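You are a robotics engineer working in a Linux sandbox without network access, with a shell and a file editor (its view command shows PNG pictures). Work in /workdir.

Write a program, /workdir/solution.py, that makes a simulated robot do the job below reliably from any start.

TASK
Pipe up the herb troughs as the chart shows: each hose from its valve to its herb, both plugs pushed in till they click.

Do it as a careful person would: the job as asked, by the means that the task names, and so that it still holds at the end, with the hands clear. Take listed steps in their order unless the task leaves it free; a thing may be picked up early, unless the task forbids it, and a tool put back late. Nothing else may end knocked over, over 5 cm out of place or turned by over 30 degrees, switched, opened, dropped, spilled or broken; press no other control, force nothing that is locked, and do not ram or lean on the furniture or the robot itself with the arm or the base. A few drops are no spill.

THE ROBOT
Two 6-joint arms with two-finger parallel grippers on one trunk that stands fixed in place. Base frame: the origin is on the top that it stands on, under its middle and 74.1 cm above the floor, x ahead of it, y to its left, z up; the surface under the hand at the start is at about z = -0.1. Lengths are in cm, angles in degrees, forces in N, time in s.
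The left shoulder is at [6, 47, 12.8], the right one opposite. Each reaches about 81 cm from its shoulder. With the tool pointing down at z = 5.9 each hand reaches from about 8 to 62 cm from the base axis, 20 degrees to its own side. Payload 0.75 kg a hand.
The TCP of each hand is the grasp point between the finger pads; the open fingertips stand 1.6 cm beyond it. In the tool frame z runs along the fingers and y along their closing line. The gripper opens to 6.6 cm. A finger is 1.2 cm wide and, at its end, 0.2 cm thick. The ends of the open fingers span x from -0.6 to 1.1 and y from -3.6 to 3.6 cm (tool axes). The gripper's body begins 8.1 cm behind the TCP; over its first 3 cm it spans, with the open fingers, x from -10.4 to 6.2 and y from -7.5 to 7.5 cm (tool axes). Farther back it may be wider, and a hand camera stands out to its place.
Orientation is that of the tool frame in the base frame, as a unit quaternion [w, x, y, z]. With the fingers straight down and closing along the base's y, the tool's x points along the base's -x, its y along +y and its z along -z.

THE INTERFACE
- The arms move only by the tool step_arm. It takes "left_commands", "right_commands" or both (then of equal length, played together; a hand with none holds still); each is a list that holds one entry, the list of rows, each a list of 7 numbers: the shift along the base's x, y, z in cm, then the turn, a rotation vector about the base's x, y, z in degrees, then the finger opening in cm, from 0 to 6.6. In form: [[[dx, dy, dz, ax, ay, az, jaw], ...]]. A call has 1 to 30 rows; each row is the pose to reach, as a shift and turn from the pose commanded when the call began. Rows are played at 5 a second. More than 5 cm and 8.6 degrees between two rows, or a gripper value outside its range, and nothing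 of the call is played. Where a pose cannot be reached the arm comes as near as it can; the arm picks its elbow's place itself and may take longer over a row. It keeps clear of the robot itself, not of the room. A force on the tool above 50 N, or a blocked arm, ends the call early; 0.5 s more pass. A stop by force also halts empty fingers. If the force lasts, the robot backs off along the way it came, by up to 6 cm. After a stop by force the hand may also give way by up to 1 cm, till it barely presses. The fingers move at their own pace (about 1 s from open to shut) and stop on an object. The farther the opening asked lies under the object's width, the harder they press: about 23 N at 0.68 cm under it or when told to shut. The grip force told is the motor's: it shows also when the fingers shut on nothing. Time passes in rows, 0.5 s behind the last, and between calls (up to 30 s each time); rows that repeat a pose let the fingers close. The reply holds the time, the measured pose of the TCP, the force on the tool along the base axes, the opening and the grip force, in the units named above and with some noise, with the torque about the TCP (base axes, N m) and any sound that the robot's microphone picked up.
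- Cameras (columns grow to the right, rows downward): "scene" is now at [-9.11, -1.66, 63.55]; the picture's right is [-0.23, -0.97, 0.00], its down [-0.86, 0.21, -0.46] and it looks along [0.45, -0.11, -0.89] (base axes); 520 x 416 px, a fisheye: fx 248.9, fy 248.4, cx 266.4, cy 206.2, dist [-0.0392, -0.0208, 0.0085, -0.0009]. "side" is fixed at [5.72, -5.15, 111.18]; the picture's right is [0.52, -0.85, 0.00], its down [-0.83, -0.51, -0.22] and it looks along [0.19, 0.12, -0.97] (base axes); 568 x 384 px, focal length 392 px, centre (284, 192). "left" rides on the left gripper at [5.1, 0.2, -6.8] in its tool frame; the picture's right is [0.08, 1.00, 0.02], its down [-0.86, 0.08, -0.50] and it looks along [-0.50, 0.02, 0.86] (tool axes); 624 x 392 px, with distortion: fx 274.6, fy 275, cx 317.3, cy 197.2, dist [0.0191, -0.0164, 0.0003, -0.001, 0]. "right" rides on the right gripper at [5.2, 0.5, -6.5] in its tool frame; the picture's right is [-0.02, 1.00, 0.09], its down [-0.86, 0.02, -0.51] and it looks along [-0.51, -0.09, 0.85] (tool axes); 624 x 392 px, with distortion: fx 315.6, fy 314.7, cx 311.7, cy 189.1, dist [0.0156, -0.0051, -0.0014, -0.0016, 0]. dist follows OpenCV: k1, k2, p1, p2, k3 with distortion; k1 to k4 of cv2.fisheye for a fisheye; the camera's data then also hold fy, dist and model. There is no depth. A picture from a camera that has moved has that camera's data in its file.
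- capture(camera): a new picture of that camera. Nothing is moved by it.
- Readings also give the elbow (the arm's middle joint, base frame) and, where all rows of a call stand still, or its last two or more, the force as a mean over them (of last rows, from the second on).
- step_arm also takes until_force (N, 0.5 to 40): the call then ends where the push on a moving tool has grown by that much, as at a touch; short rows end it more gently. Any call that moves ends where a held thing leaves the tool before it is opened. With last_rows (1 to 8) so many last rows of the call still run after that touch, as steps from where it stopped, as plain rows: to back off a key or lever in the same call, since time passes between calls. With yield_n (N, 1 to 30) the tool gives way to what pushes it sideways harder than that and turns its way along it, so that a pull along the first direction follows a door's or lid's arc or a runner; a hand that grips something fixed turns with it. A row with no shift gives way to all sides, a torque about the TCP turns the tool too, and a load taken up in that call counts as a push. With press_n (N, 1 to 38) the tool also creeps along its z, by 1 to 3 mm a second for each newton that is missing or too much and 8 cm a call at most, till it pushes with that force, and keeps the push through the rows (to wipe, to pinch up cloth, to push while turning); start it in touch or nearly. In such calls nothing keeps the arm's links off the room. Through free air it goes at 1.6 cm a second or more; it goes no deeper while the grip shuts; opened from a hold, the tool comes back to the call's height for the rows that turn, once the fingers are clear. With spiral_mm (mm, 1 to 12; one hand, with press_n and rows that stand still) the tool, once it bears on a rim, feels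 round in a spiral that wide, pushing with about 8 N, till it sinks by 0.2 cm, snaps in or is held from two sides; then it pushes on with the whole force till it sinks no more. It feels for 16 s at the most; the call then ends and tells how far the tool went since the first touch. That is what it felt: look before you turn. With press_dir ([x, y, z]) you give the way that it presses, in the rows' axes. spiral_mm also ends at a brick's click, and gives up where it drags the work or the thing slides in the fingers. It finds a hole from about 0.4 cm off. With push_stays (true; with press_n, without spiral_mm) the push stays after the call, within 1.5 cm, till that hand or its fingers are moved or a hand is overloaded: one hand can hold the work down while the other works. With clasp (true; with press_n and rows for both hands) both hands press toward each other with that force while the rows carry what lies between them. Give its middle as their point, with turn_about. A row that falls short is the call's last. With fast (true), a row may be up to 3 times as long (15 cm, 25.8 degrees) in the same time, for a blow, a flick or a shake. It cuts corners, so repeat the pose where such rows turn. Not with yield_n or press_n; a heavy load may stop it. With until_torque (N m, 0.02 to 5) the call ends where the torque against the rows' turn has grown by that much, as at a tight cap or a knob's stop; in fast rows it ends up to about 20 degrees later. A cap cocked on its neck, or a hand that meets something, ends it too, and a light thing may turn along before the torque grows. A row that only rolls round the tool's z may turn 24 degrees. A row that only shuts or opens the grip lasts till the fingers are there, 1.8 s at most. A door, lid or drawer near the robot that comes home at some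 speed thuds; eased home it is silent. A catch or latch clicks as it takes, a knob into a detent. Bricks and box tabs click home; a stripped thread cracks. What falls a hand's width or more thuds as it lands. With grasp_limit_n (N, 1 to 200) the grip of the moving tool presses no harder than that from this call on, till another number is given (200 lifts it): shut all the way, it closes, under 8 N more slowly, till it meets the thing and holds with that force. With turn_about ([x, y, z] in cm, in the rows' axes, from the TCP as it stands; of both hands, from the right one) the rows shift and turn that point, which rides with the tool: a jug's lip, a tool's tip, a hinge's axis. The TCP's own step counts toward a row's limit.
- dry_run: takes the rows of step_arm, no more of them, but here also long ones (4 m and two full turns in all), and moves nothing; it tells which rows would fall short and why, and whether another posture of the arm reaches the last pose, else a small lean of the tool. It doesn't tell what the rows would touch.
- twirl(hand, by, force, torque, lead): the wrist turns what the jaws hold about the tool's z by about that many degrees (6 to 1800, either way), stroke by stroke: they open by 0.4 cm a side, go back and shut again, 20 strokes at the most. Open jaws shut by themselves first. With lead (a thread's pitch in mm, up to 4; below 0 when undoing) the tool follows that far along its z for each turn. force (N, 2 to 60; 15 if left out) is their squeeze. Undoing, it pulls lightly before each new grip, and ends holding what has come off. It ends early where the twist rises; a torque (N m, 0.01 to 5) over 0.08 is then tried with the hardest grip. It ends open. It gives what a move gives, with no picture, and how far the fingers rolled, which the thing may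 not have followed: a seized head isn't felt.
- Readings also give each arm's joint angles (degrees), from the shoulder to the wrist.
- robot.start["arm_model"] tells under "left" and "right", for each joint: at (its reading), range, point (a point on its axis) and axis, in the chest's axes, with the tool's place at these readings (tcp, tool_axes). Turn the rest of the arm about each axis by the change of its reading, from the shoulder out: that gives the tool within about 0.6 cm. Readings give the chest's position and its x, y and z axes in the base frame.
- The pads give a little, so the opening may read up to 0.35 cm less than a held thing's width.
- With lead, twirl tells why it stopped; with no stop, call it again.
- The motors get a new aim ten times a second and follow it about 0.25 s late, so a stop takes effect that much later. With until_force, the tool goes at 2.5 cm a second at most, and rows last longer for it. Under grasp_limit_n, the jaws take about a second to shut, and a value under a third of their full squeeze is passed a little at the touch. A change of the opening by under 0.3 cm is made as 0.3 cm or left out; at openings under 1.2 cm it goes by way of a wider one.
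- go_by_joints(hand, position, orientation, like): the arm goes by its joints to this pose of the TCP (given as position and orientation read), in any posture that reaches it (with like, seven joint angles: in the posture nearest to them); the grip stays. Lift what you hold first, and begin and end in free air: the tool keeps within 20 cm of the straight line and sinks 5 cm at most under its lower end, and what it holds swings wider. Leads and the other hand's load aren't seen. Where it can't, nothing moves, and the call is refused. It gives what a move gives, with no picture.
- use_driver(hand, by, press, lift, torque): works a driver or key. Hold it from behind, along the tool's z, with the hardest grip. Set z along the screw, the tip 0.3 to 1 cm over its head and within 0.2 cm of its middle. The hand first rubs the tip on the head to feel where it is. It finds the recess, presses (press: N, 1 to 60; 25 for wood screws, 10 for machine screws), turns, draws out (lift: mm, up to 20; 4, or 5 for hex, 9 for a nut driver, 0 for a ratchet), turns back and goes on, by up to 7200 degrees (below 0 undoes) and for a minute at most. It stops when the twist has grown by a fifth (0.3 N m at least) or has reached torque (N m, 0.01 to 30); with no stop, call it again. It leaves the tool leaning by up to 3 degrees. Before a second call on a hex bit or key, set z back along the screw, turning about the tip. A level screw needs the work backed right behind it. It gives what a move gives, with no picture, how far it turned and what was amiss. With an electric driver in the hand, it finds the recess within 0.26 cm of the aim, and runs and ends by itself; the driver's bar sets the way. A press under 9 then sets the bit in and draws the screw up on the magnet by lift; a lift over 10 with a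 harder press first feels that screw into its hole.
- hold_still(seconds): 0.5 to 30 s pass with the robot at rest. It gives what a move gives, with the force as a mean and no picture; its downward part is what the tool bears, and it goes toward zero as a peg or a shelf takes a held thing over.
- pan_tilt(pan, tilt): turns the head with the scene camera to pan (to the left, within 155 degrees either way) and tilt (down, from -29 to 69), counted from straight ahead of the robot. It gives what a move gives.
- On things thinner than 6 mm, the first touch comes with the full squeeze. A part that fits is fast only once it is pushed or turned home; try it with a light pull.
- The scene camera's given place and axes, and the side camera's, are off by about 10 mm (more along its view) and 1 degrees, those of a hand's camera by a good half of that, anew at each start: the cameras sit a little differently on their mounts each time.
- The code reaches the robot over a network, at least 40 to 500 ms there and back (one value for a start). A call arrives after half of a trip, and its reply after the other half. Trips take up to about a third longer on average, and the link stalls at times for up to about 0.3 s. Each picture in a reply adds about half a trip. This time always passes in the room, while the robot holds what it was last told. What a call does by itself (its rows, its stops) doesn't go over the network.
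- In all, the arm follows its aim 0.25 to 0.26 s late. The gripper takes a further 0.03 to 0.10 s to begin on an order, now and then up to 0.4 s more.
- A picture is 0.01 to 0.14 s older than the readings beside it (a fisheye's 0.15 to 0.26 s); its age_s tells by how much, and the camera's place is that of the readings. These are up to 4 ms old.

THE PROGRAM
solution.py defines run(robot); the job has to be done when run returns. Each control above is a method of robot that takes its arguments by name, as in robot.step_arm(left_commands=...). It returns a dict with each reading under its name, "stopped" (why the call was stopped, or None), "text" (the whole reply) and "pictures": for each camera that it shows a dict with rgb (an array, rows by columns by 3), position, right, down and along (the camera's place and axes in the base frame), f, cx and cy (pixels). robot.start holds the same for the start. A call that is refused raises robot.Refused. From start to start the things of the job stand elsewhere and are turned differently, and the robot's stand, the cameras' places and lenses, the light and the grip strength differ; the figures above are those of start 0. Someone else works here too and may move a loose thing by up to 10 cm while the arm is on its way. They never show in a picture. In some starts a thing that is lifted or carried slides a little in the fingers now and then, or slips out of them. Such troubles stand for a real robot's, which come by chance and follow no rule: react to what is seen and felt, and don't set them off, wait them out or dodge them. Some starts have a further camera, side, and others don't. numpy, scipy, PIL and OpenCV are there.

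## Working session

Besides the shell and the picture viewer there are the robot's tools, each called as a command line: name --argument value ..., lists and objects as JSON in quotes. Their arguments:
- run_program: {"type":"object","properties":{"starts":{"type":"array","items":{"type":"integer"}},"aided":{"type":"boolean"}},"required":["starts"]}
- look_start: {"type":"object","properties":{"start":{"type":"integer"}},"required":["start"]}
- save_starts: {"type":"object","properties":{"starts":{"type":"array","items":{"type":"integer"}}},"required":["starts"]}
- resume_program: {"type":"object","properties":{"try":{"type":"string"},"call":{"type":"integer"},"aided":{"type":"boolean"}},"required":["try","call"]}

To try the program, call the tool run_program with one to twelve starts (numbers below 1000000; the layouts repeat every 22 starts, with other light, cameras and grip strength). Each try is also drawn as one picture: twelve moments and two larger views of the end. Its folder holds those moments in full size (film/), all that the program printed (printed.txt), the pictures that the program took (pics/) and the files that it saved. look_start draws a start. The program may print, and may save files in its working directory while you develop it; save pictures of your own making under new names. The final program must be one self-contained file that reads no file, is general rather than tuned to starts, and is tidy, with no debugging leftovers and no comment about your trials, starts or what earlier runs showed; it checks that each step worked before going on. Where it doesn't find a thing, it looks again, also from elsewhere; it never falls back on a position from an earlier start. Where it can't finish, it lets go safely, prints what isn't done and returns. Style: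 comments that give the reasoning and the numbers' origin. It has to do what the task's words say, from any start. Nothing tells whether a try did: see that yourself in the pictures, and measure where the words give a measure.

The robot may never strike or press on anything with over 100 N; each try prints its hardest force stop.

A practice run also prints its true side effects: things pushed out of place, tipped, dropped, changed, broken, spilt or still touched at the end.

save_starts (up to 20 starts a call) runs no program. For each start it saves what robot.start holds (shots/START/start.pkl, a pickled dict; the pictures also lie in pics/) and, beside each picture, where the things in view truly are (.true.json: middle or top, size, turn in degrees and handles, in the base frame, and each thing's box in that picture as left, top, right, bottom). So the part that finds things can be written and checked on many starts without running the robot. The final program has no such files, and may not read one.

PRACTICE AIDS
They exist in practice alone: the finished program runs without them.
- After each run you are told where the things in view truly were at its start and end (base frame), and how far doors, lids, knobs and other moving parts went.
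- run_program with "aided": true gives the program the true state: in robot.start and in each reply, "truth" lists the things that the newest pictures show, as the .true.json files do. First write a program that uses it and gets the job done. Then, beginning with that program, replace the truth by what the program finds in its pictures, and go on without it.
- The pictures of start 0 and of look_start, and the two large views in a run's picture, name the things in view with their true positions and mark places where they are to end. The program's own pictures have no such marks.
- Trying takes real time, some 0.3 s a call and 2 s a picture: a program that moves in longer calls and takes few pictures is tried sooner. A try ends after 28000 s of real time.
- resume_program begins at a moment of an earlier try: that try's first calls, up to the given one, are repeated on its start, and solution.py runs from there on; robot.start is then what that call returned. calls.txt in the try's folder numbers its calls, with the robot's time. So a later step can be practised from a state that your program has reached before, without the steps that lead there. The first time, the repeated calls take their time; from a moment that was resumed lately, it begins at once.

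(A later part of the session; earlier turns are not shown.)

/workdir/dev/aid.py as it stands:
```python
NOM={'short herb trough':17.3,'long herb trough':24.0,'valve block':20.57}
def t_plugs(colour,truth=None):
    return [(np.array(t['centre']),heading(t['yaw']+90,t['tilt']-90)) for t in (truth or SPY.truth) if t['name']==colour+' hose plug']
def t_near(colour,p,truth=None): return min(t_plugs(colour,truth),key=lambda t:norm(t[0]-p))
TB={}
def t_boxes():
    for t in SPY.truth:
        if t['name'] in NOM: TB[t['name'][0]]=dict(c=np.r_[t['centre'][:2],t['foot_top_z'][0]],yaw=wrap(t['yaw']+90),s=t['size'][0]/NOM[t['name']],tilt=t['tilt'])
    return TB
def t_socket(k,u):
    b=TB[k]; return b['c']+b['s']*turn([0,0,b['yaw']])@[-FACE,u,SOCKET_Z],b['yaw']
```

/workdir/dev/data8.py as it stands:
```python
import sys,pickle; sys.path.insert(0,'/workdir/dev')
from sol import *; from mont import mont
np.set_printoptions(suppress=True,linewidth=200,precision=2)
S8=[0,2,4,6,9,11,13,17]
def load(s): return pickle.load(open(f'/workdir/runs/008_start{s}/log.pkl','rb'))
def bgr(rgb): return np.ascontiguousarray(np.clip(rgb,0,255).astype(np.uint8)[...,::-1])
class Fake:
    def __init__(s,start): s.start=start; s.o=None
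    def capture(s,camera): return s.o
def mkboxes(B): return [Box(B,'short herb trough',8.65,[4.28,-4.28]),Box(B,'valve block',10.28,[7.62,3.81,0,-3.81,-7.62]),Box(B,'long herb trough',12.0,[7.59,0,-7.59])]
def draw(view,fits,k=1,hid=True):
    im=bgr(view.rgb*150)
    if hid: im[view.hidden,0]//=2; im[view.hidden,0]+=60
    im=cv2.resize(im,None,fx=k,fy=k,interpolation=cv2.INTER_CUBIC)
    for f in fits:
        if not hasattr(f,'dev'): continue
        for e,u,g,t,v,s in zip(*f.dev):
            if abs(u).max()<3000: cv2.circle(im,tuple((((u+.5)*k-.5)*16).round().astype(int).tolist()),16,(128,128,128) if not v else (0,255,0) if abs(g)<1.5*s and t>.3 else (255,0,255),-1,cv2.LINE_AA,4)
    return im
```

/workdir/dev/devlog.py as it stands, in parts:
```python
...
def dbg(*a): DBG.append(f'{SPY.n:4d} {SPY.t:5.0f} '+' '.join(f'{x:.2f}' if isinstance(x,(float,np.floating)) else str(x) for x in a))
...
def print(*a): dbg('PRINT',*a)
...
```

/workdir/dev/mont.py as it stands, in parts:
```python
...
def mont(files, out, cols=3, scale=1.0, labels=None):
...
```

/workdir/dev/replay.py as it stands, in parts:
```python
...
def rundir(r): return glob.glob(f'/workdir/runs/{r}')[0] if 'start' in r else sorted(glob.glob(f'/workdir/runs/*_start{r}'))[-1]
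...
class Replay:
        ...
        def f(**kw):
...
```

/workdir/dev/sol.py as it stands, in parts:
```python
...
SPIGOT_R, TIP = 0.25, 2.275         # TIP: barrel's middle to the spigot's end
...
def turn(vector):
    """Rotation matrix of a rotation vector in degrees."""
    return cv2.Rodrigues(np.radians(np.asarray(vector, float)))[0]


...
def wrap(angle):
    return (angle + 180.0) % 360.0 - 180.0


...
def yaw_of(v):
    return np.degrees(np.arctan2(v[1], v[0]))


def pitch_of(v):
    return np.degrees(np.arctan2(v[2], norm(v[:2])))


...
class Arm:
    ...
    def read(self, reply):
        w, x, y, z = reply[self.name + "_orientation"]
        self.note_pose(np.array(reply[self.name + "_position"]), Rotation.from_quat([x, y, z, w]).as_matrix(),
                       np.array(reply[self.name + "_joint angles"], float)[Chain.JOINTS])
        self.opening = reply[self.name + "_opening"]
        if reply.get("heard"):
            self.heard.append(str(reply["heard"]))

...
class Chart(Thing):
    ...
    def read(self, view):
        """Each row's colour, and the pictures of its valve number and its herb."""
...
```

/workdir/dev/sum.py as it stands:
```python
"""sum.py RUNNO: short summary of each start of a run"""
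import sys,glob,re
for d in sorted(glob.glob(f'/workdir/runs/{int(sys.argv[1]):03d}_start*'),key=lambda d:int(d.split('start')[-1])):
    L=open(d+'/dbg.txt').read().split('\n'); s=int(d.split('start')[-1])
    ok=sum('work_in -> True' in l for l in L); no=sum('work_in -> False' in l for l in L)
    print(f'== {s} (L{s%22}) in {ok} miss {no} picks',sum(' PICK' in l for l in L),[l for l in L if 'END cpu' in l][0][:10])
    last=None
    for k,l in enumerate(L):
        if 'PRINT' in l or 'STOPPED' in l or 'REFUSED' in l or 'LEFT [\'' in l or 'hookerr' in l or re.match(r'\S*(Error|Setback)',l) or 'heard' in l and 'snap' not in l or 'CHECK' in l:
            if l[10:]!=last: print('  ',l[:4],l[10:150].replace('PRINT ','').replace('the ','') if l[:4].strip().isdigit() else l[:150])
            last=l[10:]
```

run_program --starts '[24,26,28,31]' --aided true

```text
start 24: the program ran to its end; ended at 1175 s after 747 calls; force stops 0; side effects: none; picture: runs/021_start24/film.png
truly, at the start (base frame, cm): drip hose with red plugs middle [15.0, 21.9, -0.2]; red hose plug middle [26.4, 28.2, 0.0], turned -84.0 degrees; red hose plug middle [27.1, 15.8, 0.1], turned -100.0 degrees; drip hose with blue plugs middle [26.5, 14.4, -0.3]; blue hose plug middle [36.8, 18.5, 0.0], turned -91.0 degrees; blue hose plug middle [39.1, 14.4, 0.0], turned -69.0 degrees; drip hose with yellow plugs middle [23.2, 3.3, -0.3]; yellow hose plug middle [35.9, 5.2, 0.0], turned -107.0 degrees; yellow hose plug middle [33.4, -4.7, 0.0], turned -105.0 degrees; drip hose with white plugs middle [27.8, -24.6, -0.2]; white hose plug middle [33.0, -11.9, 0.0], turned -48.0 degrees; white hose plug middle [42.9, -26.9, 0.0], turned -71.0 degrees; drip hose with orange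 plugs middle [25.5, -38.7, -0.3]; orange hose plug middle [32.2, -25.9, 0.0], turned -54.0 degrees; orange hose plug middle [39.4, -41.0, 0.0], turned -71.0 degrees; long herb trough middle [51.7, -29.0, 6.0], turned -101.0 degrees
truly, at the end (base frame, cm): drip hose with red plugs middle [33.4, 16.6, 1.0]; red hose plug middle [48.3, 18.6, 3.9], turned -83.0 degrees; red hose plug middle [38.4, 4.9, 0.2], turned -132.0 degrees; drip hose with blue plugs middle [35.3, 12.1, 1.9]; blue hose plug middle [47.1, 27.1, 3.9], turned -80.0 degrees; blue hose plug middle [40.7, -3.3, 4.0], turned -102.0 degrees; drip hose with yellow plugs middle [34.6, -8.4, 1.9]; yellow hose plug middle [41.4, 0.5, 3.9], turned -102.0 degrees; yellow hose plug middle [47.3, -20.1, 3.9], turned -103.0 degrees; drip hose with white plugs middle [36.3, -13.3, 6.5]; white hose plug middle [40.0, -7.2, 3.9], turned -100.0 degrees; white hose plug middle [45.8, -27.7, 4.0], turned -102.0 degrees; drip hose with orange plugs middle [31.4, -23.5, 1.5]; orange hose plug middle [38.8, -11.1, 3.7], turned -98.0 degrees; orange hose plug middle [44.3, -35.3, 3.9], turned -103.0 degrees; long herb trough middle [51.8, -29.0, 6.0], turned -101.0 degrees

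start 26: the program ran to its end; ended at 896 s after 616 calls; force stops 0; side effects: none; picture: runs/021_start26/film.png
truly, at the start (base frame, cm): drip hose with red plugs middle [19.2, 29.5, -0.3]; red hose plug middle [27.5, 41.2, 0.1], turned -62.0 degrees; red hose plug middle [32.6, 25.9, 0.1], turned -70.0 degrees; drip hose with blue plugs middle [20.5, 10.1, -0.1]; blue hose plug middle [32.6, 10.5, 0.1], turned -115.0 degrees; blue hose plug middle [31.0, 3.5, 0.1], turned -97.0 degrees; drip hose with yellow plugs middle [24.9, 0.8, -0.3]; yellow hose plug middle [36.5, 6.4, 0.1], turned -88.0 degrees; yellow hose plug middle [36.9, -4.0, 0.1], turned -88.0 degrees; drip hose with white plugs middle [23.8, -22.9, -0.3]; white hose plug middle [27.2, -10.5, 0.1], turned -48.0 degrees; white hose plug middle [38.0, -20.1, 0.1], turned -59.0 degrees; drip hose with orange plugs middle [27.8, -35.1, -0.3]; orange hose plug middle [40.2, -30.3, 0.1], turned -95.0 degrees; orange hose plug middle [38.9, -38.7, 0.1], turned -78.0 degrees; short herb trough middle [48.3, 25.0, 5.7], turned -63.0 degrees
truly, at the end (base frame, cm): drip hose with red plugs middle [30.0, 14.3, 1.6]; red hose plug middle [44.8, 18.5, 3.9], turned -65.0 degrees; red hose plug middle [36.2, 7.3, 3.9], turned -89.0 degrees; drip hose with blue plugs middle [28.7, 12.6, 2.2]; blue hose plug middle [41.0, 26.1, 3.9], turned -62.0 degrees; blue hose plug middle [36.1, -0.3, 3.9], turned -90.0 degrees; drip hose with yellow plugs middle [36.7, -8.5, 7.3]; yellow hose plug middle [36.3, 3.5, 4.0], turned -90.0 degrees; yellow hose plug middle [48.4, -20.9, 4.0], turned -107.0 degrees; drip hose with white plugs middle [31.7, -17.2, 1.6]; white hose plug middle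 [36.3, -4.2, 3.9], turned -88.0 degrees; white hose plug middle [46.4, -28.2, 3.9], turned -106.0 degrees; drip hose with orange plugs middle [31.1, -22.5, 1.8]; orange hose plug middle [36.4, -8.0, 3.9], turned -88.0 degrees; orange hose plug middle [44.4, -35.6, 3.9], turned -107.0 degrees; long herb trough middle [52.2, -29.8, 6.0], turned -105.0 degrees

start 28: the program ran to its end; ended at 779 s after 464 calls; force stops 0; side effects: none; picture: runs/021_start28/film.png
truly, at the start (base frame, cm): drip hose with red plugs middle [31.5, 31.1, -0.4]; red hose plug middle [44.1, 38.9, 0.0], turned -78.0 degrees; red hose plug middle [42.0, 23.8, 0.0], turned -81.0 degrees; drip hose with blue plugs middle [22.1, 9.9, -0.2]; blue hose plug middle [33.7, 16.1, 0.0], turned -74.0 degrees; blue hose plug middle [32.1, 6.2, 0.2], turned -103.0 degrees; drip hose with yellow plugs middle [31.4, 4.9, -0.3]; yellow hose plug middle [44.1, 6.9, 0.0], turned -105.0 degrees; yellow hose plug middle [41.5, -3.1, 0.0], turned -105.0 degrees; drip hose with white plugs middle [27.0, -20.2, -0.4]; white hose plug middle [32.1, -8.2, 0.0], turned -36.0 degrees; white hose plug middle [40.1, -17.4, 0.0], turned -65.0 degrees; drip hose with orange plugs middle [24.7, -41.1, -0.4]; orange hose plug middle [23.5, -29.4, 0.0], turned -3.0 degrees; orange hose plug middle [30.8, -29.9, 0.0], turned -3.0 degrees; valve block middle [52.5, -0.2, 4.1], turned -95.0 degrees
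truly, at the end (base frame, cm): drip hose with red plugs middle [33.4, 20.9, 0.5]; red hose plug middle [48.1, 22.5, 3.8], turned -116.0 degrees; red hose plug middle [36.8, 6.6, 0.2], turned -123.0 degrees; drip hose with blue plugs middle [41.8, 16.0, 1.9]; blue hose plug middle [51.8, 30.3, 3.9], turned -114.0 degrees; blue hose plug middle [47.0, 0.6, 3.9], turned -98.0 degrees; drip hose with yellow plugs middle [31.9, 2.0, 0.2]; yellow hose plug middle [44.6, 3.4, 0.3], turned -106.0 degrees; yellow hose plug middle [42.1, -4.0, 0.0], turned -94.0 degrees; drip hose with white plugs middle [39.6, -12.5, 1.5]; white hose plug middle [46.5, -3.4, 3.9], turned -95.0 degrees; white hose plug middle [51.8, -24.6, 3.9], turned -150.0 degrees; drip hose with orange plugs middle [35.9, -14.3, 1.5]; orange hose plug middle [46.0, -7.2, 3.9], turned -95.0 degrees; orange hose plug middle [45.0, -28.3, 3.9], turned -150.0 degrees; long herb trough middle [54.8, -29.9, 6.0], turned -151.0 degrees

start 31: the program ran to its end; ended at 878 s after 601 calls; force stops 0; side effects: none; picture: runs/021_start31/film.png
truly, at the start (base frame, cm): drip hose with red plugs middle [35.6, 40.5, -0.5]; red hose plug middle [49.7, 41.9, -0.1], turned -113.0 degrees; red hose plug middle [39.6, 25.7, -0.1], turned -146.0 degrees; drip hose with blue plugs middle [20.0, 19.1, -0.5]; blue hose plug middle [31.7, 20.6, -0.1], turned -112.0 degrees; blue hose plug middle [30.7, 11.5, -0.1], turned -102.0 degrees; drip hose with yellow plugs middle [32.5, 2.1, -0.4]; yellow hose plug middle [45.9, -1.0, -0.1], turned -138.0 degrees; yellow hose plug middle [37.2, -9.8, -0.1], turned -123.0 degrees; drip hose with white plugs middle [25.6, -8.9, -0.5]; white hose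 plug middle [35.8, -14.8, -0.1], turned -148.0 degrees; white hose plug middle [31.0, -20.2, -0.1], turned -129.0 degrees; drip hose with orange plugs middle [21.4, -32.7, -0.5]; orange hose plug middle [34.6, -34.1, -0.1], turned -115.0 degrees; orange hose plug middle [29.7, -40.1, -0.1], turned -100.0 degrees; long herb trough middle [50.9, -31.8, 5.6], turned -70.0 degrees
truly, at the end (base frame, cm): drip hose with red plugs middle [35.5, 40.3, -0.5]; red hose plug middle [49.7, 41.9, -0.1], turned -113.0 degrees; drip hose with blue plugs middle [25.6, 2.1, -0.5]; blue hose plug middle [36.7, -5.2, -0.1], turned -92.0 degrees; drip hose with yellow plugs middle [35.6, -14.1, 1.6]; yellow hose plug middle [50.4, -0.5, 3.6], turned -72.0 degrees; yellow hose plug middle [37.3, -29.4, 3.6], turned -91.0 degrees; drip hose with white plugs middle [26.6, -29.1, 0.3]; white hose plug middle [37.9, -18.0, -0.1], turned -57.0 degrees; white hose plug middle [37.0, -37.0, 3.4], turned -83.0 degrees; drip hose with orange plugs middle [21.4, -32.7, -0.5]; orange hose plug middle [34.6, -34.1, -0.1], turned -115.0 degrees; orange hose plug middle [29.7, -40.1, -0.1], turned -100.0 degrees; long herb trough middle [43.2, -36.7, 5.6], turned -89.0 degrees; valve block middle [57.0, -2.4, 3.8], turned -74.0 degrees
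```

```bash
cd /workdir && python3 dev/sum.py 21
```

```text
== 24 (L2) in 8 miss 2 picks 30  747  1175
    197  yellow plug at long trough: plug is not where it was seen
    310  yellow plug at long trough: fingers did not shut on plug alone
    333  red plug at valve block: socket is not where it was
    469  orange plug at valve block: plug sits badly in fingers
    522  orange plug at valve block: plug is not where it was seen
    538  orange plug at valve block: plug is not in fingers
    561  red plug at valve block: socket is not where it was
    697  orange plug at valve block: socket is not where it was
    706  red plug at valve block: plug cannot be taken as it lies
    747  LEFT ['red plug at valve block', 'orange plug at valve block']
== 26 (L4) in 9 miss 2 picks 12  616   896
    334  blue plug at valve block: plug is not where it was seen
    437  blue plug at valve block: plug has slid in fingers
    609  blue plug at valve block: socket is not where it was
    616  LEFT ['blue plug at valve block']
== 28 (L6) in 7 miss 0 picks 30  464   779
    371  red plug at valve block: plug is not to be seen in fingers
    421  red plug at valve block: left arm finds no free way
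    464  LEFT ['red plug at valve block', 'yellow plug at valve block', 'yellow plug at long trough']
== 31 (L9) in 2 miss 11 picks 8  601   878
    143  yellow plug at valve block: plug did not click
    356  blue plug at short trough: plug did not click
    419  white plug at valve block: socket is not where it was
    485  white plug at long trough: socket is not where it was
    571  blue plug at short trough: plug did not click
    592  blue plug at valve block: socket cannot be reached with this grip
   <run <run_path>.Setback: the left arm cannot get clear
```

```bash
cd /workdir && cat > dev/d.sh <<'EOF'
#!/bin/bash
# d.sh START from to [pattern to drop]
d=$(ls -d /workdir/runs/*_start$1 | tail -1)
awk -v a=$2 -v b=$3 '$1>=a && $1<=b' $d/dbg.txt | grep -v -E "${4:-XXXX}" | sed -E 's/^ *([0-9]+) +[0-9]+ /\1 /; s/ +/ /g; s/ size [0-9.\/]+//; s/\[ /[/g; s/0\./\./g; s/ fit//; s/ trough| block//; s/pitch/p/; s/yaw/y/' | cut -c1-150
EOF
chmod +x dev/d.sh; dev/d.sh 31 50 260 "Plug ok"
```

```text
63 picked 1.27 [.33 -.02 1.06 -.07 -36.15]
63 CONNECT the yellow plug at the valve 3.81
65 p24 valve ok .87/79 z1.0 err [-.05 -.15 -.03 .64]
65 sight [-4.08 -.08 3.03] true [-4.18 -.17 2.97] y 0 p 1
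65 work_in roll -30
67 p25 valve ok .71/58 z.8 err [-.07 -.13 -. .64]
67 sight [-3.2 .14 -.2 ] true [-3.31 .08 -.23] y 1 p 1
69 p26 valve ok .67/67 z.7 err [-.11 -.09 -.01 .84]
69 sight [-2.12 -.09 .11] true [-2.24 -.16 .07] y 1 p 1
71 p27 valve ok .62/74 z.8 err [-.13 -.09 .02 .93]
71 sight [-1.23 -.03 -. ] true [-1.39 -.01 .07] y 2 p 1
73 p28 valve ok .62/74 z.7 err [-.15 -.08 .03 1.03]
73 sight [-.72 -.04 -.01] true [-.86 .03 -.03] y 1 p 1
81 p29 valve ok .68/75 z1.0 err [-.24 -.03 .05 1.29]
81 sight [.3 -.07 -.11] true [.06 .02 -.03] y 1 p 1
83 p30 valve ok .74/77 z.6 err [-.28 .01 .05 1.49]
83 sight [.64 -.15 -.1 ] true [.28 .07 -.01] y 1 p -1
85 p31 valve ok .75/76 z.6 err [-.34 .05 .05 1.65]
85 sight [.7 -.15 -.14] true [.38 .01 -.1 ] y 0 p 2
87 p32 valve ok .70/76 z.3 err [-.36 .06 .05 1.74]
87 sight [.72 -.17 -.13] true [.35 -.05 -.02] y 1 p 4
89 p33 valve ok .74/76 z.6 err [-.4 .1 .05 1.88]
89 sight [.8 -.21 -.11] true [.45 -.07 -.02] y 1 p 4
91 p34 valve ok .72/76 z.2 err [-.4 .11 .05 1.99]
91 sight [.82 -.22 -.11] true [.44 -.03 -.04] y 2 p 6
93 p35 valve ok .71/76 z.2 err [-.4 .11 .05 1.99]
93 sight [.85 -.22 -.09] true [.44 .01 .02] y 3 p 5
95 p36 valve ok .75/76 z.4 err [-.42 .12 .05 1.98]
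95 sight [.91 -.22 -.11] true [.44 .05 -.04] y 4 p 6
97 p37 valve ok .76/74 z.2 err [-.42 .11 .05 2.02]
97 sight [.95 -.21 -.11] true [.47 .11 -.02] y 3 p 4
99 p38 valve ok .74/74 z.3 err [-.42 .13 .05 2.07]
99 sight [1.02 -.23 -.07] true [.56 .12 -.02] y 4 p 4
101 p39 valve ok .71/75 z.1 err [-.42 .14 .05 2.05]
101 sight [1.06 -.24 -.08] true [.57 .08 -.06] y 3 p 3
103 p40 valve ok .75/75 z.1 err [-.43 .14 .05 2.04]
103 sight [1.19 -.25 -.09] true [.67 .06 -.1 ] y 3 p 2
105 p41 valve ok .68/76 z.2 err [-.42 .15 .05 2.07]
105 sight [1.3 -.24 -.09] true [.77 . -.1 ] y 2 p 2
106 work_in -> False
106 work_in roll -30
108 p42 valve NO .32/68 z1.7 err [1.58 -.55 .05 .07]
108 sight None true [-1.91 -.79 -.43] y -3 p -4
109 p43 valve ok .63/57 z3.5 err [-.08 -.1 .06 .34]
109 sight [-1.91 -.72 -.37] true [-2.01 -.76 -.43] y -3 p -4
111 p44 valve ok .76/59 z.8 err [-.2 -.05 .06 .78]
111 sight [-2.11 -.02 -.1 ] true [-2.26 -.1 -.07] y -1 p 0
113 p45 valve ok .77/73 z.8 err [-.27 -.03 .06 1.18]
113 sight [-1.12 -.06 .39] true [-1.43 -.04 .33] y 1 p 0
115 p46 valve ok .77/74 z.6 err [-.32 -.02 .07 1.37]
115 sight [-.65 -.07 .33] true [-1.02 -.04 .33] y 1 p 0
123 p47 valve ok .79/73 z.6 err [-.37 .01 .07 1.59]
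123 sight [.35 -. .06] true [-.05 .07 .05] y 0 p -2
125 p48 valve ok .73/73 z.8 err [-.34 .03 .06 1.68]
125 sight [.31 .4 -1.06] true [-.17 .57 -1. ] y 4 p 2
126 work_in -> False
126 work_in roll -30
128 p49 valve ok .85/59 z.6 err [-.37 .04 .06 1.74]
128 sight [-3.37 .09 -.31] true [-3.91 .08 -.3 ] y 3 p 2
130 p50 valve ok .80/59 z.6 err [-.39 .06 .06 1.78]
130 sight [-2.21 -.03 -.11] true [-2.67 .02 -.07] y 2 p 0
132 p51 valve ok .80/64 z.4 err [-.4 .07 .06 1.83]
132 sight [-1.21 -.12 -.01] true [-1.75 -.02 .03] y 2 p 0
134 p52 valve ok .81/72 z.3 err [-.4 .07 .06 1.85]
134 sight [-.66 -.01 -.08] true [-1.19 .14 -.07] y 2 p 0
140 p53 valve ok .77/73 z.4 err [-.41 .1 .06 1.91]
140 sight [.41 .1 .03] true [-.12 .27 .03] y 2 p 0
142 p54 valve ok .72/72 z1.0 err [-.38 .1 .05 1.82]
142 sight [.42 .53 -1.59] true [-.12 .72 -1.57] y 3 p 0
143 work_in -> False
143 PRINT the yellow plug at the valve: the plug did not click
143 LAY DOWN
149 CANDS yl(40,-15,-30) bs(32,21,-20) ol(30,-40,-10) wl(31,-20,-30) yv(46,-2,-20) bv(31,12,-10) rv(40,26,-60) ov(35,-34,-20) wv(36,-15,-40) rs(50,42,
149 PICK right yellow [39.66 -14.59 .04] -30 28
164 picked 1.27 [.14 -. 1.01 .15 -29.48]
164 CONNECT the yellow plug at the long 7.59
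166 p62 long ok .94/82 z1.1 err [.06 -.11 . .09]
166 sight [-3.72 .15 3.23] true [-3.8 .03 3.11] y -1 p 2
166 work_in roll 0
168 p63 long ok .94/50 z.5 err [.06 -.11 .01 .05]
168 sight [-3.46 -.06 -.15] true [-3.51 -.04 -.23] y 0 p 1
170 p64 long ok .95/37 z.6 err [.06 -.09 .01 -. ]
170 sight [-2.28 .07 -.13] true [-2.4 .09 -.23] y 0 p 1
172 p65 long ok .91/33 z.4 err [.06 -.09 .01 -.08]
172 sight [-1.28 .1 -.04] true [-1.33 .09 -.13] y -1 p 1
174 p66 long ok .97/32 z.7 err [.07 -.1 . -.18]
174 sight [-.76 .04 .01] true [-.82 .01 -.03] y -1 p 1
182 p67 long ok .90/48 z.6 err [.05 -.04 . -.11]
182 sight [.39 .07 .05] true [.35 .01 -.07] y -1 p 0
184 p68 long ok .91/46 z.5 err [.04 -.05 . .13]
184 sight [.5 .09 .03] true [.47 .07 -.09] y -1 p 2
186 p69 long ok .92/49 z.5 err [.04 -.09 .01 .27]
186 sight [.55 .09 .04] true [.47 .07 -.05] y -1 p 3
188 p70 long ok .87/45 z.3 err [.04 -.1 .01 .37]
188 sight [.61 .12 .01] true [.56 .04 -.03] y -1 p 6
190 p71 long ok .88/48 z.6 err [.05 -.18 .01 .31]
190 sight [.63 .12 .04] true [.56 .07 -.07] y 0 p 5
192 p72 long ok .94/48 z.7 err [.08 -.17 . .06]
192 sight [.63 .1 .03] true [.66 .04 -.01] y 0 p 4
194 p73 long ok .82/49 z1.2 err [.07 -.24 .01 .8 ]
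194 sight [.67 .11 .05] true [.63 -.06 -.05] y 1 p 3
196 p74 long ok .80/51 z.9 err [.04 -.23 . .53]
196 sight [.72 .11 .05] true [.66 .03 -.05] y 1 p 3
198 p75 long ok .78/54 z.6 err [.08 -.2 . .41]
198 sight [.79 .13 .05] true [.79 .1 -.05] y 1 p 3
200 p76 long ok .75/53 z.6 err [.01 -.18 . 1.12]
200 sight [.87 .12 .04] true [.75 -. -.05] y 2 p 3
201 heard snap
201 work_in -> True
206 CANDS yv(39,-11,20) bs(32,21,-20) ol(30,-40,-10) wl(31,-20,-30) wv(36,-15,-40) bv(31,12,-10) rv(40,26,-60) ov(35,-34,-20) rs(50,41,-20)
206 PICK right yellow [39.37 -11.44 -.01] 20 35
222 picked 1.27 [.26 -. 1.08 .12 -43.24]
222 CONNECT the yellow plug at the valve 3.81
224 p84 valve ok .88/60 z.9 err [-.37 -.01 .01 1.74]
224 sight [-4.05 .27 2.86] true [-4.46 .26 2.97] y 1 p 1
224 work_in roll 0
226 p85 valve ok .81/31 z.3 err [-.36 -. .01 1.77]
226 sight [-3.38 .11 .11] true [-3.88 .1 .17] y 1 p 1
228 p86 valve ok .75/36 z.7 err [-.35 .01 . 1.89]
228 sight [-2.44 .25 -.01] true [-2.91 .26 .07] y 1 p 1
230 p87 valve ok .78/37 z.9 err [-.34 -.01 .01 1.92]
230 sight [-1.36 .3 .04] true [-1.77 .26 .07] y 1 p 1
232 p88 valve ok .69/49 z.6 err [-.33 -.03 .01 1.81]
232 sight [-.74 .34 .02] true [-1.14 .34 .07] y 2 p 1
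238 p89 valve NO .00/0 z.0 err [-.33 -.03 .01 1.81]
238 sight None true [.14 .06 -.07] y 1 p 0
240 p90 valve NO .00/0 z.0 err [-.33 -.03 .01 1.81]
240 sight None true [.43 -.02 -.11] y 1 p -1
242 p91 valve NO .00/0 z.0 err [-.33 -.03 .01 1.8 ]
242 sight None true [.43 .02 -.01] y 2 p -1
244 p92 valve NO .00/0 z.0 err [-.33 -.03 .01 1.8 ]
244 sight None true [.65 .03 -.05] y 1 p -2
246 p93 valve NO .00/0 z.0 err [-.33 -.03 .01 1.8 ]
246 sight None true [.85 -.03 -.01] y 1 p -1
247 heard snap
247 work_in -> True
252 CANDS bs(32,21,-20) wv(36,-15,-40) ol(30,-40,-10) bv(31,12,-10) rv(40,26,-60) wl(31,-20,-30) ov(35,-34,-20) rs(50,41,-20)
252 PICK left blue [31.9 2.56 -. ] -20 35
```

```bash
cd /workdir && rm view/a.png; python3 dev/replay.py 31 24 27 35 42 88 89
```

```text
(no output)
```

View /workdir/view/a.png

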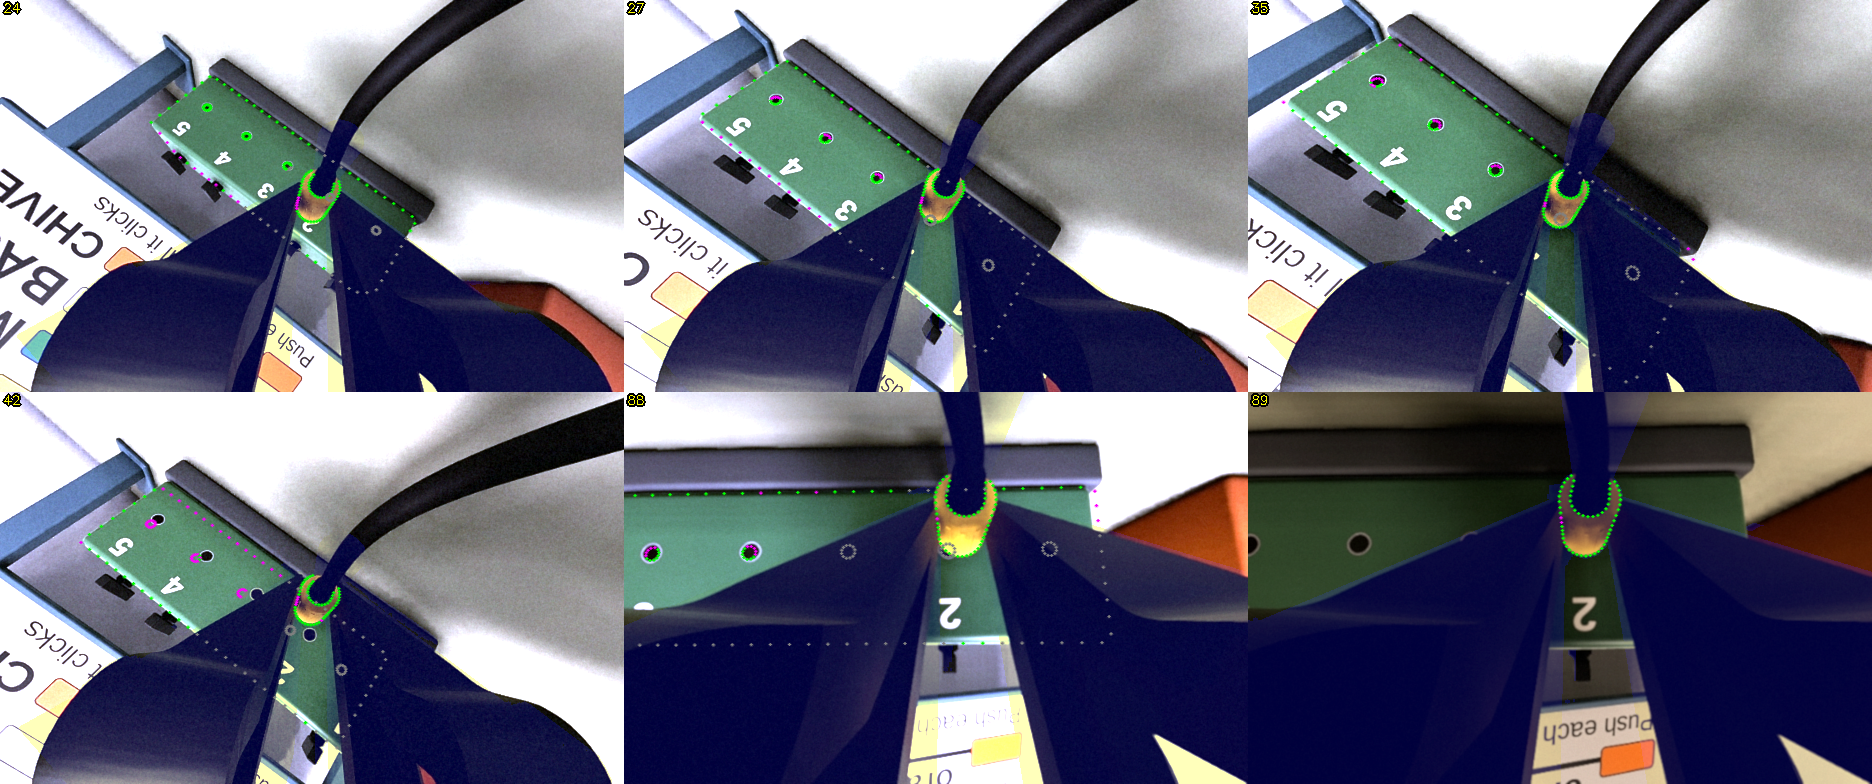

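```bash
cd /workdir && cat > dev/pic.py <<'EOF'
"""pic.py START scale cols pic[:x0,y0,x1,y1]..."""
import sys; sys.path.insert(0,'/workdir/dev')
from replay import *
d=rundir(sys.argv[1]); files=sorted([f for f in glob.glob(d+'/pics/*.png') if '/000_' not in f],key=lambda f:int(f.split('/')[-1].split('_')[0]))
ims=[]
for a in sys.argv[4:]:
    im=cv2.imread(files[int(a.split(':')[0])-1 if a[0]!='-' else int(a.split(':')[0])])
    if ':' in a: x0,y0,x1,y1=map(int,a.split(':')[1].split(',')); im=im[y0:y1,x0:x1]
    ims.append(im)
mont(ims,'/workdir/view/a.png',int(sys.argv[3]),float(sys.argv[2]),sys.argv[4:])
EOF
python3 dev/pic.py 31 3 2 35:20,0,320,240 88:324,30,624,200 24:130,40,430,240 89:0,0,300,200
```

```text
(no output)
```

View /workdir/view/a.png

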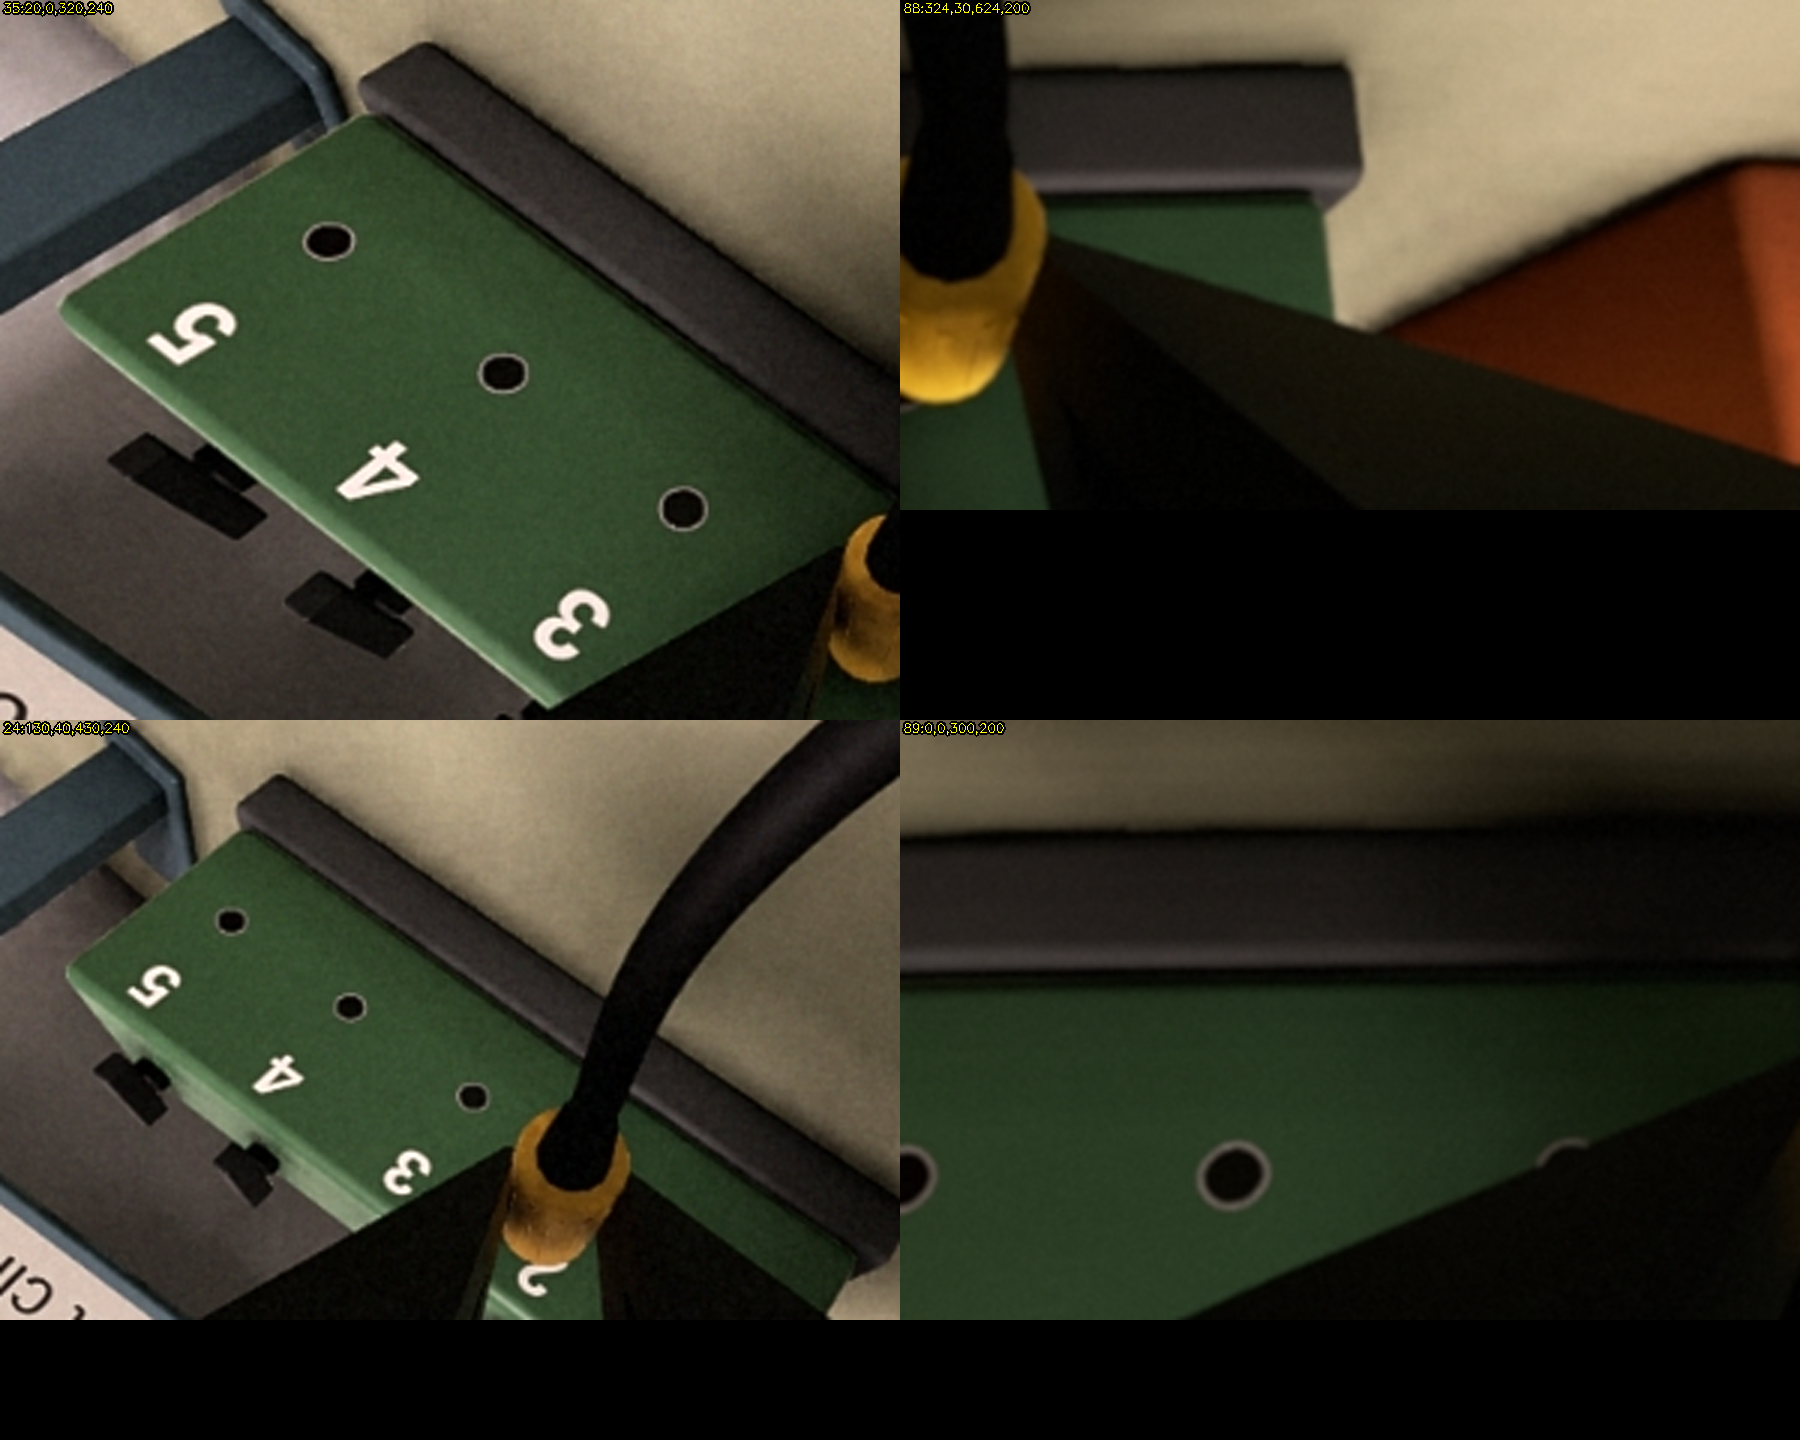

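```bash
cd /workdir && cat > dev/ins.py <<'EOF'
"""ins.py RUNNO: one line per insertion try"""
import sys,glob,re,numpy as np
def vec(s): return np.array(s.split(),float)
for d in sorted(glob.glob(f'/workdir/runs/{int(sys.argv[1]):03d}_start*'),key=lambda d:int(d.split('start')[-1])):
    if sys.argv[2:] and d.split('start')[-1] not in sys.argv[2:]: continue
    print(d[-8:]); cur=None
    for l in open(d+'/dbg.txt'):
        w=l.split()
        if ' PICK' in l: arm=w[3][0]+w[-1]
        if 'CONNECT' in l: name=w[4][0]+w[8][0]
        if 'work_in roll' in l: cur=[]; head=f'{w[0]} {name} {arm} r{w[4]}'
        if ' sight ' in l and cur is not None:
            m=re.findall(r'\[([^\]]*)\]',l); b=vec(m[0]) if 'None' not in l else None; t=vec(m[-1]) if 'true' in l and 'stale' not in l else None
            cur.append((b,t,l.split('pitch')[-1].split()[0] if 'pitch' in l else ''))
        if cur is not None and ('work_in ->' in l or 'PRINT' in l):
            b,t,_=cur[min(3,len(cur)-1)] if cur else (None,None,0)
            f=lambda v:'-' if v is None else ','.join(f'{10*x:.0f}' for x in v)
            print(' ',head,'bel',f(b),'true',f(t),'|',' '.join((f'{10*t[0]:.0f}' if t is not None else f'~{10*b[0]:.0f}' if b is not None else '?') for b,t,p in cur[4:]),'p',cur[-1][2] if cur else '',w[-1]); cur=None
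EOF
python3 dev/ins.py 21
```

```text
_start24
  63 wl r28 r0 bel -6,2,0 true -6,3,0 | 4 6 7 7 8 p 4 True
  108 wv r28 r10 bel -8,0,-1 true -9,1,0 | 1 5 5 6 6 7 7 8 8 p 3 True
  159 yv l35 r-10 bel -7,2,-1 true -7,2,-1 | 4 5 6 6 7 7 8 8 p 3 True
  215 bs l35 r10 bel -7,0,0 true -6,-0,0 | 4 5 5 6 8 8 p 3 True
  263 bv l42 r-10 bel -9,1,0 true -8,-0,-0 | 4 5 6 7 7 7 9 p 3 True
  330 rv l35 r0 bel - true -37,2,2 |  p 2 was
  357 rv l35 r0 bel - true -35,1,-0 |  p 1 was
  382 rs l35 r0 bel -7,-0,-1 true -5,-0,-2 | 4 6 7 p 2 True
  421 ol r28 r-10 bel -7,0,0 true -7,0,-0 | 4 5 5 6 6 7 8 p 3 True
  492 yl r35 r0 bel -7,0,-0 true -6,1,-0 | 4 6 6 8 9 p 2 True
  558 rv l35 r0 bel - true -37,2,2 |  p 2 was
  585 rv l35 r0 bel - true -39,0,2 |  p 2 was
  610 rv l35 r0 bel - true -38,-1,3 |  p 1 was
  637 ov r28 r0 bel -8,-0,-1 true -9,-1,-0 | 2 2 p 10 False
  654 ov r28 r0 bel -7,-0,1 true -9,1,4 | 0 3 3 4 4 5 5 5 5 4 4 5 4 p 7 False
  694 ov r28 r0 bel - true 4,1,0 |  p 0 was
_start26
  65 ol r28 r-10 bel -7,-0,1 true -5,-1,1 | 4 5 6 7 8 9 p 3 True
  112 ov r35 r0 bel -7,-0,1 true -8,-1,1 | 2 3 4 5 6 7 8 p 2 True
  165 yv l35 r-10 bel -8,-0,0 true -8,0,0 | 3 5 5 6 6 6 7 8 p 3 True
  216 yl r42 r10 bel -8,0,-0 true -5,0,0 | 5 6 7 8 p 1 True
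  259 wl r35 r0 bel -8,-1,-1 true -6,-3,-1 | 4 6 7 8 p 2 True
  300 wv r28 r0 bel -7,1,0 true -6,1,-1 | 4 4 4 6 6 8 p 2 True
  355 bs l35 r0 bel -7,0,1 true -6,0,0 | 4 6 6 8 p 1 True
  399 bv l42 r-20 bel -8,-2,0 true -1,2,-0 | 4 4 5 4 5 5 5 p 10 False
  428 bv l42 r-20 bel -13,0,2 true -13,2,2 | -8 p 5 fingers
  461 rv l35 r0 bel -6,1,-1 true -7,2,-1 | 2 4 5 5 6 5 6 7 8 7 8 8 p 2 True
  520 rs l35 r-10 bel -7,-0,0 true -4,-0,0 | 4 5 7 8 p 2 True
  565 bv l35 r-10 bel -9,-1,0 true -7,-1,-1 | 2 3 4 4 5 6 6 6 6 6 7 7 7 p 2 False
  606 bv l35 r-10 bel - true 8,-0,-0 |  p 2 was
_start28
  64 wl r28 r10 bel -7,-1,-0 true -6,-0,-1 | 4 5 6 6 7 7 7 8 p 3 True
  115 wv r35 r10 bel -7,-0,-0 true -6,-0,-0 | 3 5 5 6 6 6 7 7 8 p 4 True
  167 ol r35 r0 bel -7,-0,-0 true -5,-1,-1 | 3 6 6 6 6 8 8 p 3 True
  216 bv l35 r0 bel -7,-0,-0 true -5,-1,-1 | 5 6 7 8 p 2 True
  259 bs l35 r0 bel -7,-0,0 true -6,0,-0 | 5 6 6 7 8 8 p 4 True
  306 ov r35 r0 bel -7,-0,-0 true -7,-2,-1 | 3 5 6 7 8 9 p 1 True
  355 rv l35 r0 bel -11,-2,-2 true -3,3,6 |  p 16 fingers
  393 rs l35 r0 bel -6,1,1 true -6,0,-0 | 4 5 5 6 8 p 3 True
_start31
  65 yv l35 r-30 bel -7,-0,-0 true -9,0,-0 | 1 3 4 4 4 4 4 4 5 6 6 7 8 p 2 False
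  106 yv l35 r-30 bel -11,-1,4 true -14,-0,3 | -10 -0 -2 p 2 False
  126 yv l35 r-30 bel -7,-0,-1 true -12,1,-1 | -1 -1 p 0 False
  166 yl r28 r0 bel -8,0,0 true -8,0,-0 | 4 5 5 6 6 7 6 7 8 8 p 3 True
  224 yv r35 r0 bel -7,3,0 true -11,3,1 | 1 4 4 6 8 p -1 True
  269 bs l35 r10 bel -6,-1,-0 true -4,-1,-1 | 2 2 3 4 4 3 3 p 9 False
  296 bs l35 r10 bel -7,-0,1 true -5,-0,1 | -0 -2 -2 -2 -3 -5 -3 -2 -2 p 1 False
  327 bs l35 r10 bel -7,1,-2 true -6,-1,-2 | -0 -2 -1 -1 -2 -2 -2 p 7 False
  377 wv r35 r0 bel -6,-0,0 true -6,0,0 | 4 3 3 2 2 2 1 1 1 0 1 -0 0 p 44 False
  416 wv r35 r0 bel - true -43,1,4 |  p 4 was
  443 wl r28 r0 bel -7,0,0 true -6,0,-1 | 5 5 5 5 5 5 5 6 6 5 5 6 6 p 1 False
  482 wl r28 r0 bel - true 6,1,0 |  p 2 was
  509 bs l28 r10 bel -7,1,1 true -5,1,0 | 1 0 -2 -1 -2 -2 -1 p 8 False
  537 bs l28 r10 bel -7,-3,-0 true -6,-3,-1 | -2 -1 p 5 False
  554 bs l28 r10 bel -8,1,-1 true -15,2,0 | -2 -3 p 2 False
```

```bash
cd /workdir && cat > dev/tr.py <<'EOF'
"""tr.py START from to box y colour arm: truth during an insertion"""
import sys; sys.path.insert(0,'/workdir/dev')
from replay import *; from sol import *
d=rundir(sys.argv[1]); a,b=map(int,sys.argv[2:4]); key=sys.argv[4]; u=float(sys.argv[5]); col=sys.argv[6]; arm=sys.argv[7]
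class S: pass
SPY=S(); exec(open('/workdir/dev/aid.py').read())
L=pickle.load(open(d+'/log.pkl','rb'))['log']; s0=None
for e in L[:b]:
    o=e.get('o',{})
    if 'truth' in o: SPY.truth=o['truth']; t_boxes()
    if e['n']<a: continue
    if e['call']=='step_arm': F=np.array(o.get(arm+'_mean force',o[arm+'_contact_force'])); P=np.array(o[arm+'_position']); q=o[arm+'_joint angles']; g=o[arm+'_gripper_force']
    if e['call']=='capture':
        so,yaw=t_socket(key,u); R=turn([0,0,yaw]); tp,td=t_near(col,so)
        if s0 is None: s0=so,yaw,P; print(q,g)
        print(e['n'],'tip',(tp+td*TIP*TB[key]['s']-so)@R,f'y{wrap(yaw_of(td)-yaw):.0f} p{pitch_of(td):.0f} box',((so-s0[0])@R).round(1),yaw-s0[1],TB[key]['tilt'],'F',(F@R).round(0))
EOF
python3 dev/tr.py 31 385 416 v -3.81 white right; python3 dev/tr.py 31 451 484 l 0 white right;  python3 dev/tr.py 31 277 300 s 4.28 blue left; python3 dev/tr.py 31 72 108 v 3.81 yellow left
```

```text
[55.1, 44.1, 0.0, 68.8, -46.5, 36.7, 109.4] 22.0
73 tip [-0.86  0.03 -0.03] y1 p1 box [0. 0. 0.] 0.0 0 F [-6. 16.  1.]
81 tip [ 0.06  0.02 -0.03] y1 p1 box [0. 0. 0.] 0.0 0 F [-7. 12. -1.]
83 tip [ 0.28  0.07 -0.01] y1 p-1 box [0. 0. 0.] 0.0 0 F [-7. 12. -1.]
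85 tip [ 0.38  0.01 -0.1 ] y0 p2 box [0. 0. 0.] 0.0 0 F [-6.  8.  5.]
87 tip [ 0.35 -0.05 -0.02] y1 p4 box [0. 0. 0.] 0.0 0 F [-8. 10.  5.]
89 tip [ 0.45 -0.07 -0.02] y1 p4 box [0. 0. 0.] 0.0 0 F [-8. 10.  5.]
91 tip [ 0.44 -0.03 -0.04] y2 p6 box [0. 0. 0.] 0.0 0 F [-9. 10.  5.]
93 tip [0.44 0.01 0.02] y3 p5 box [0. 0. 0.] 0.0 0 F [-10.  11.   5.]
95 tip [ 0.44  0.05 -0.04] y4 p6 box [0. 0. 0.] 0.0 0 F [-10.  11.   5.]
97 tip [ 0.47  0.11 -0.02] y3 p4 box [0. 0. 0.] 0.0 0 F [-10.  10.   4.]
99 tip [ 0.56  0.12 -0.02] y4 p4 box [0. 0. 0.] 0.0 0 F [-12.  10.   4.]
101 tip [ 0.57  0.08 -0.06] y3 p3 box [0. 0. 0.] 0.0 0 F [-15.  15.   7.]
103 tip [ 0.67  0.06 -0.1 ] y3 p2 box [0. 0. 0.] 0.0 0 F [-14.  15.   6.]
105 tip [ 0.77  0.   -0.1 ] y2 p2 box [0. 0. 0.] 0.0 0 F [-13.  13.   5.]
108 tip [-1.91 -0.79 -0.43] y-3 p-4 box [-1.9  1.   0. ] 2.0 0 F [  7. -16.  -5.]Traceback (most recent call last):
  File "/workdir/dev/tr.py", line 15, in <module>
    if s0 is None: s0=so,yaw,P; print(q,g)
                             ^
NameError: name 'P' is not defined. Did you mean: 'UP'?
Traceback (most recent call last):
  File "/workdir/dev/tr.py", line 15, in <module>
    if s0 is None: s0=so,yaw,P; print(q,g)
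                             ^
NameError: name 'P' is not defined. Did you mean: 'UP'?
Traceback (most recent call last):
  File "/workdir/dev/tr.py", line 15, in <module>
    if s0 is None: s0=so,yaw,P; print(q,g)
                             ^
NameError: name 'P' is not defined. Did you mean: 'UP'?
```

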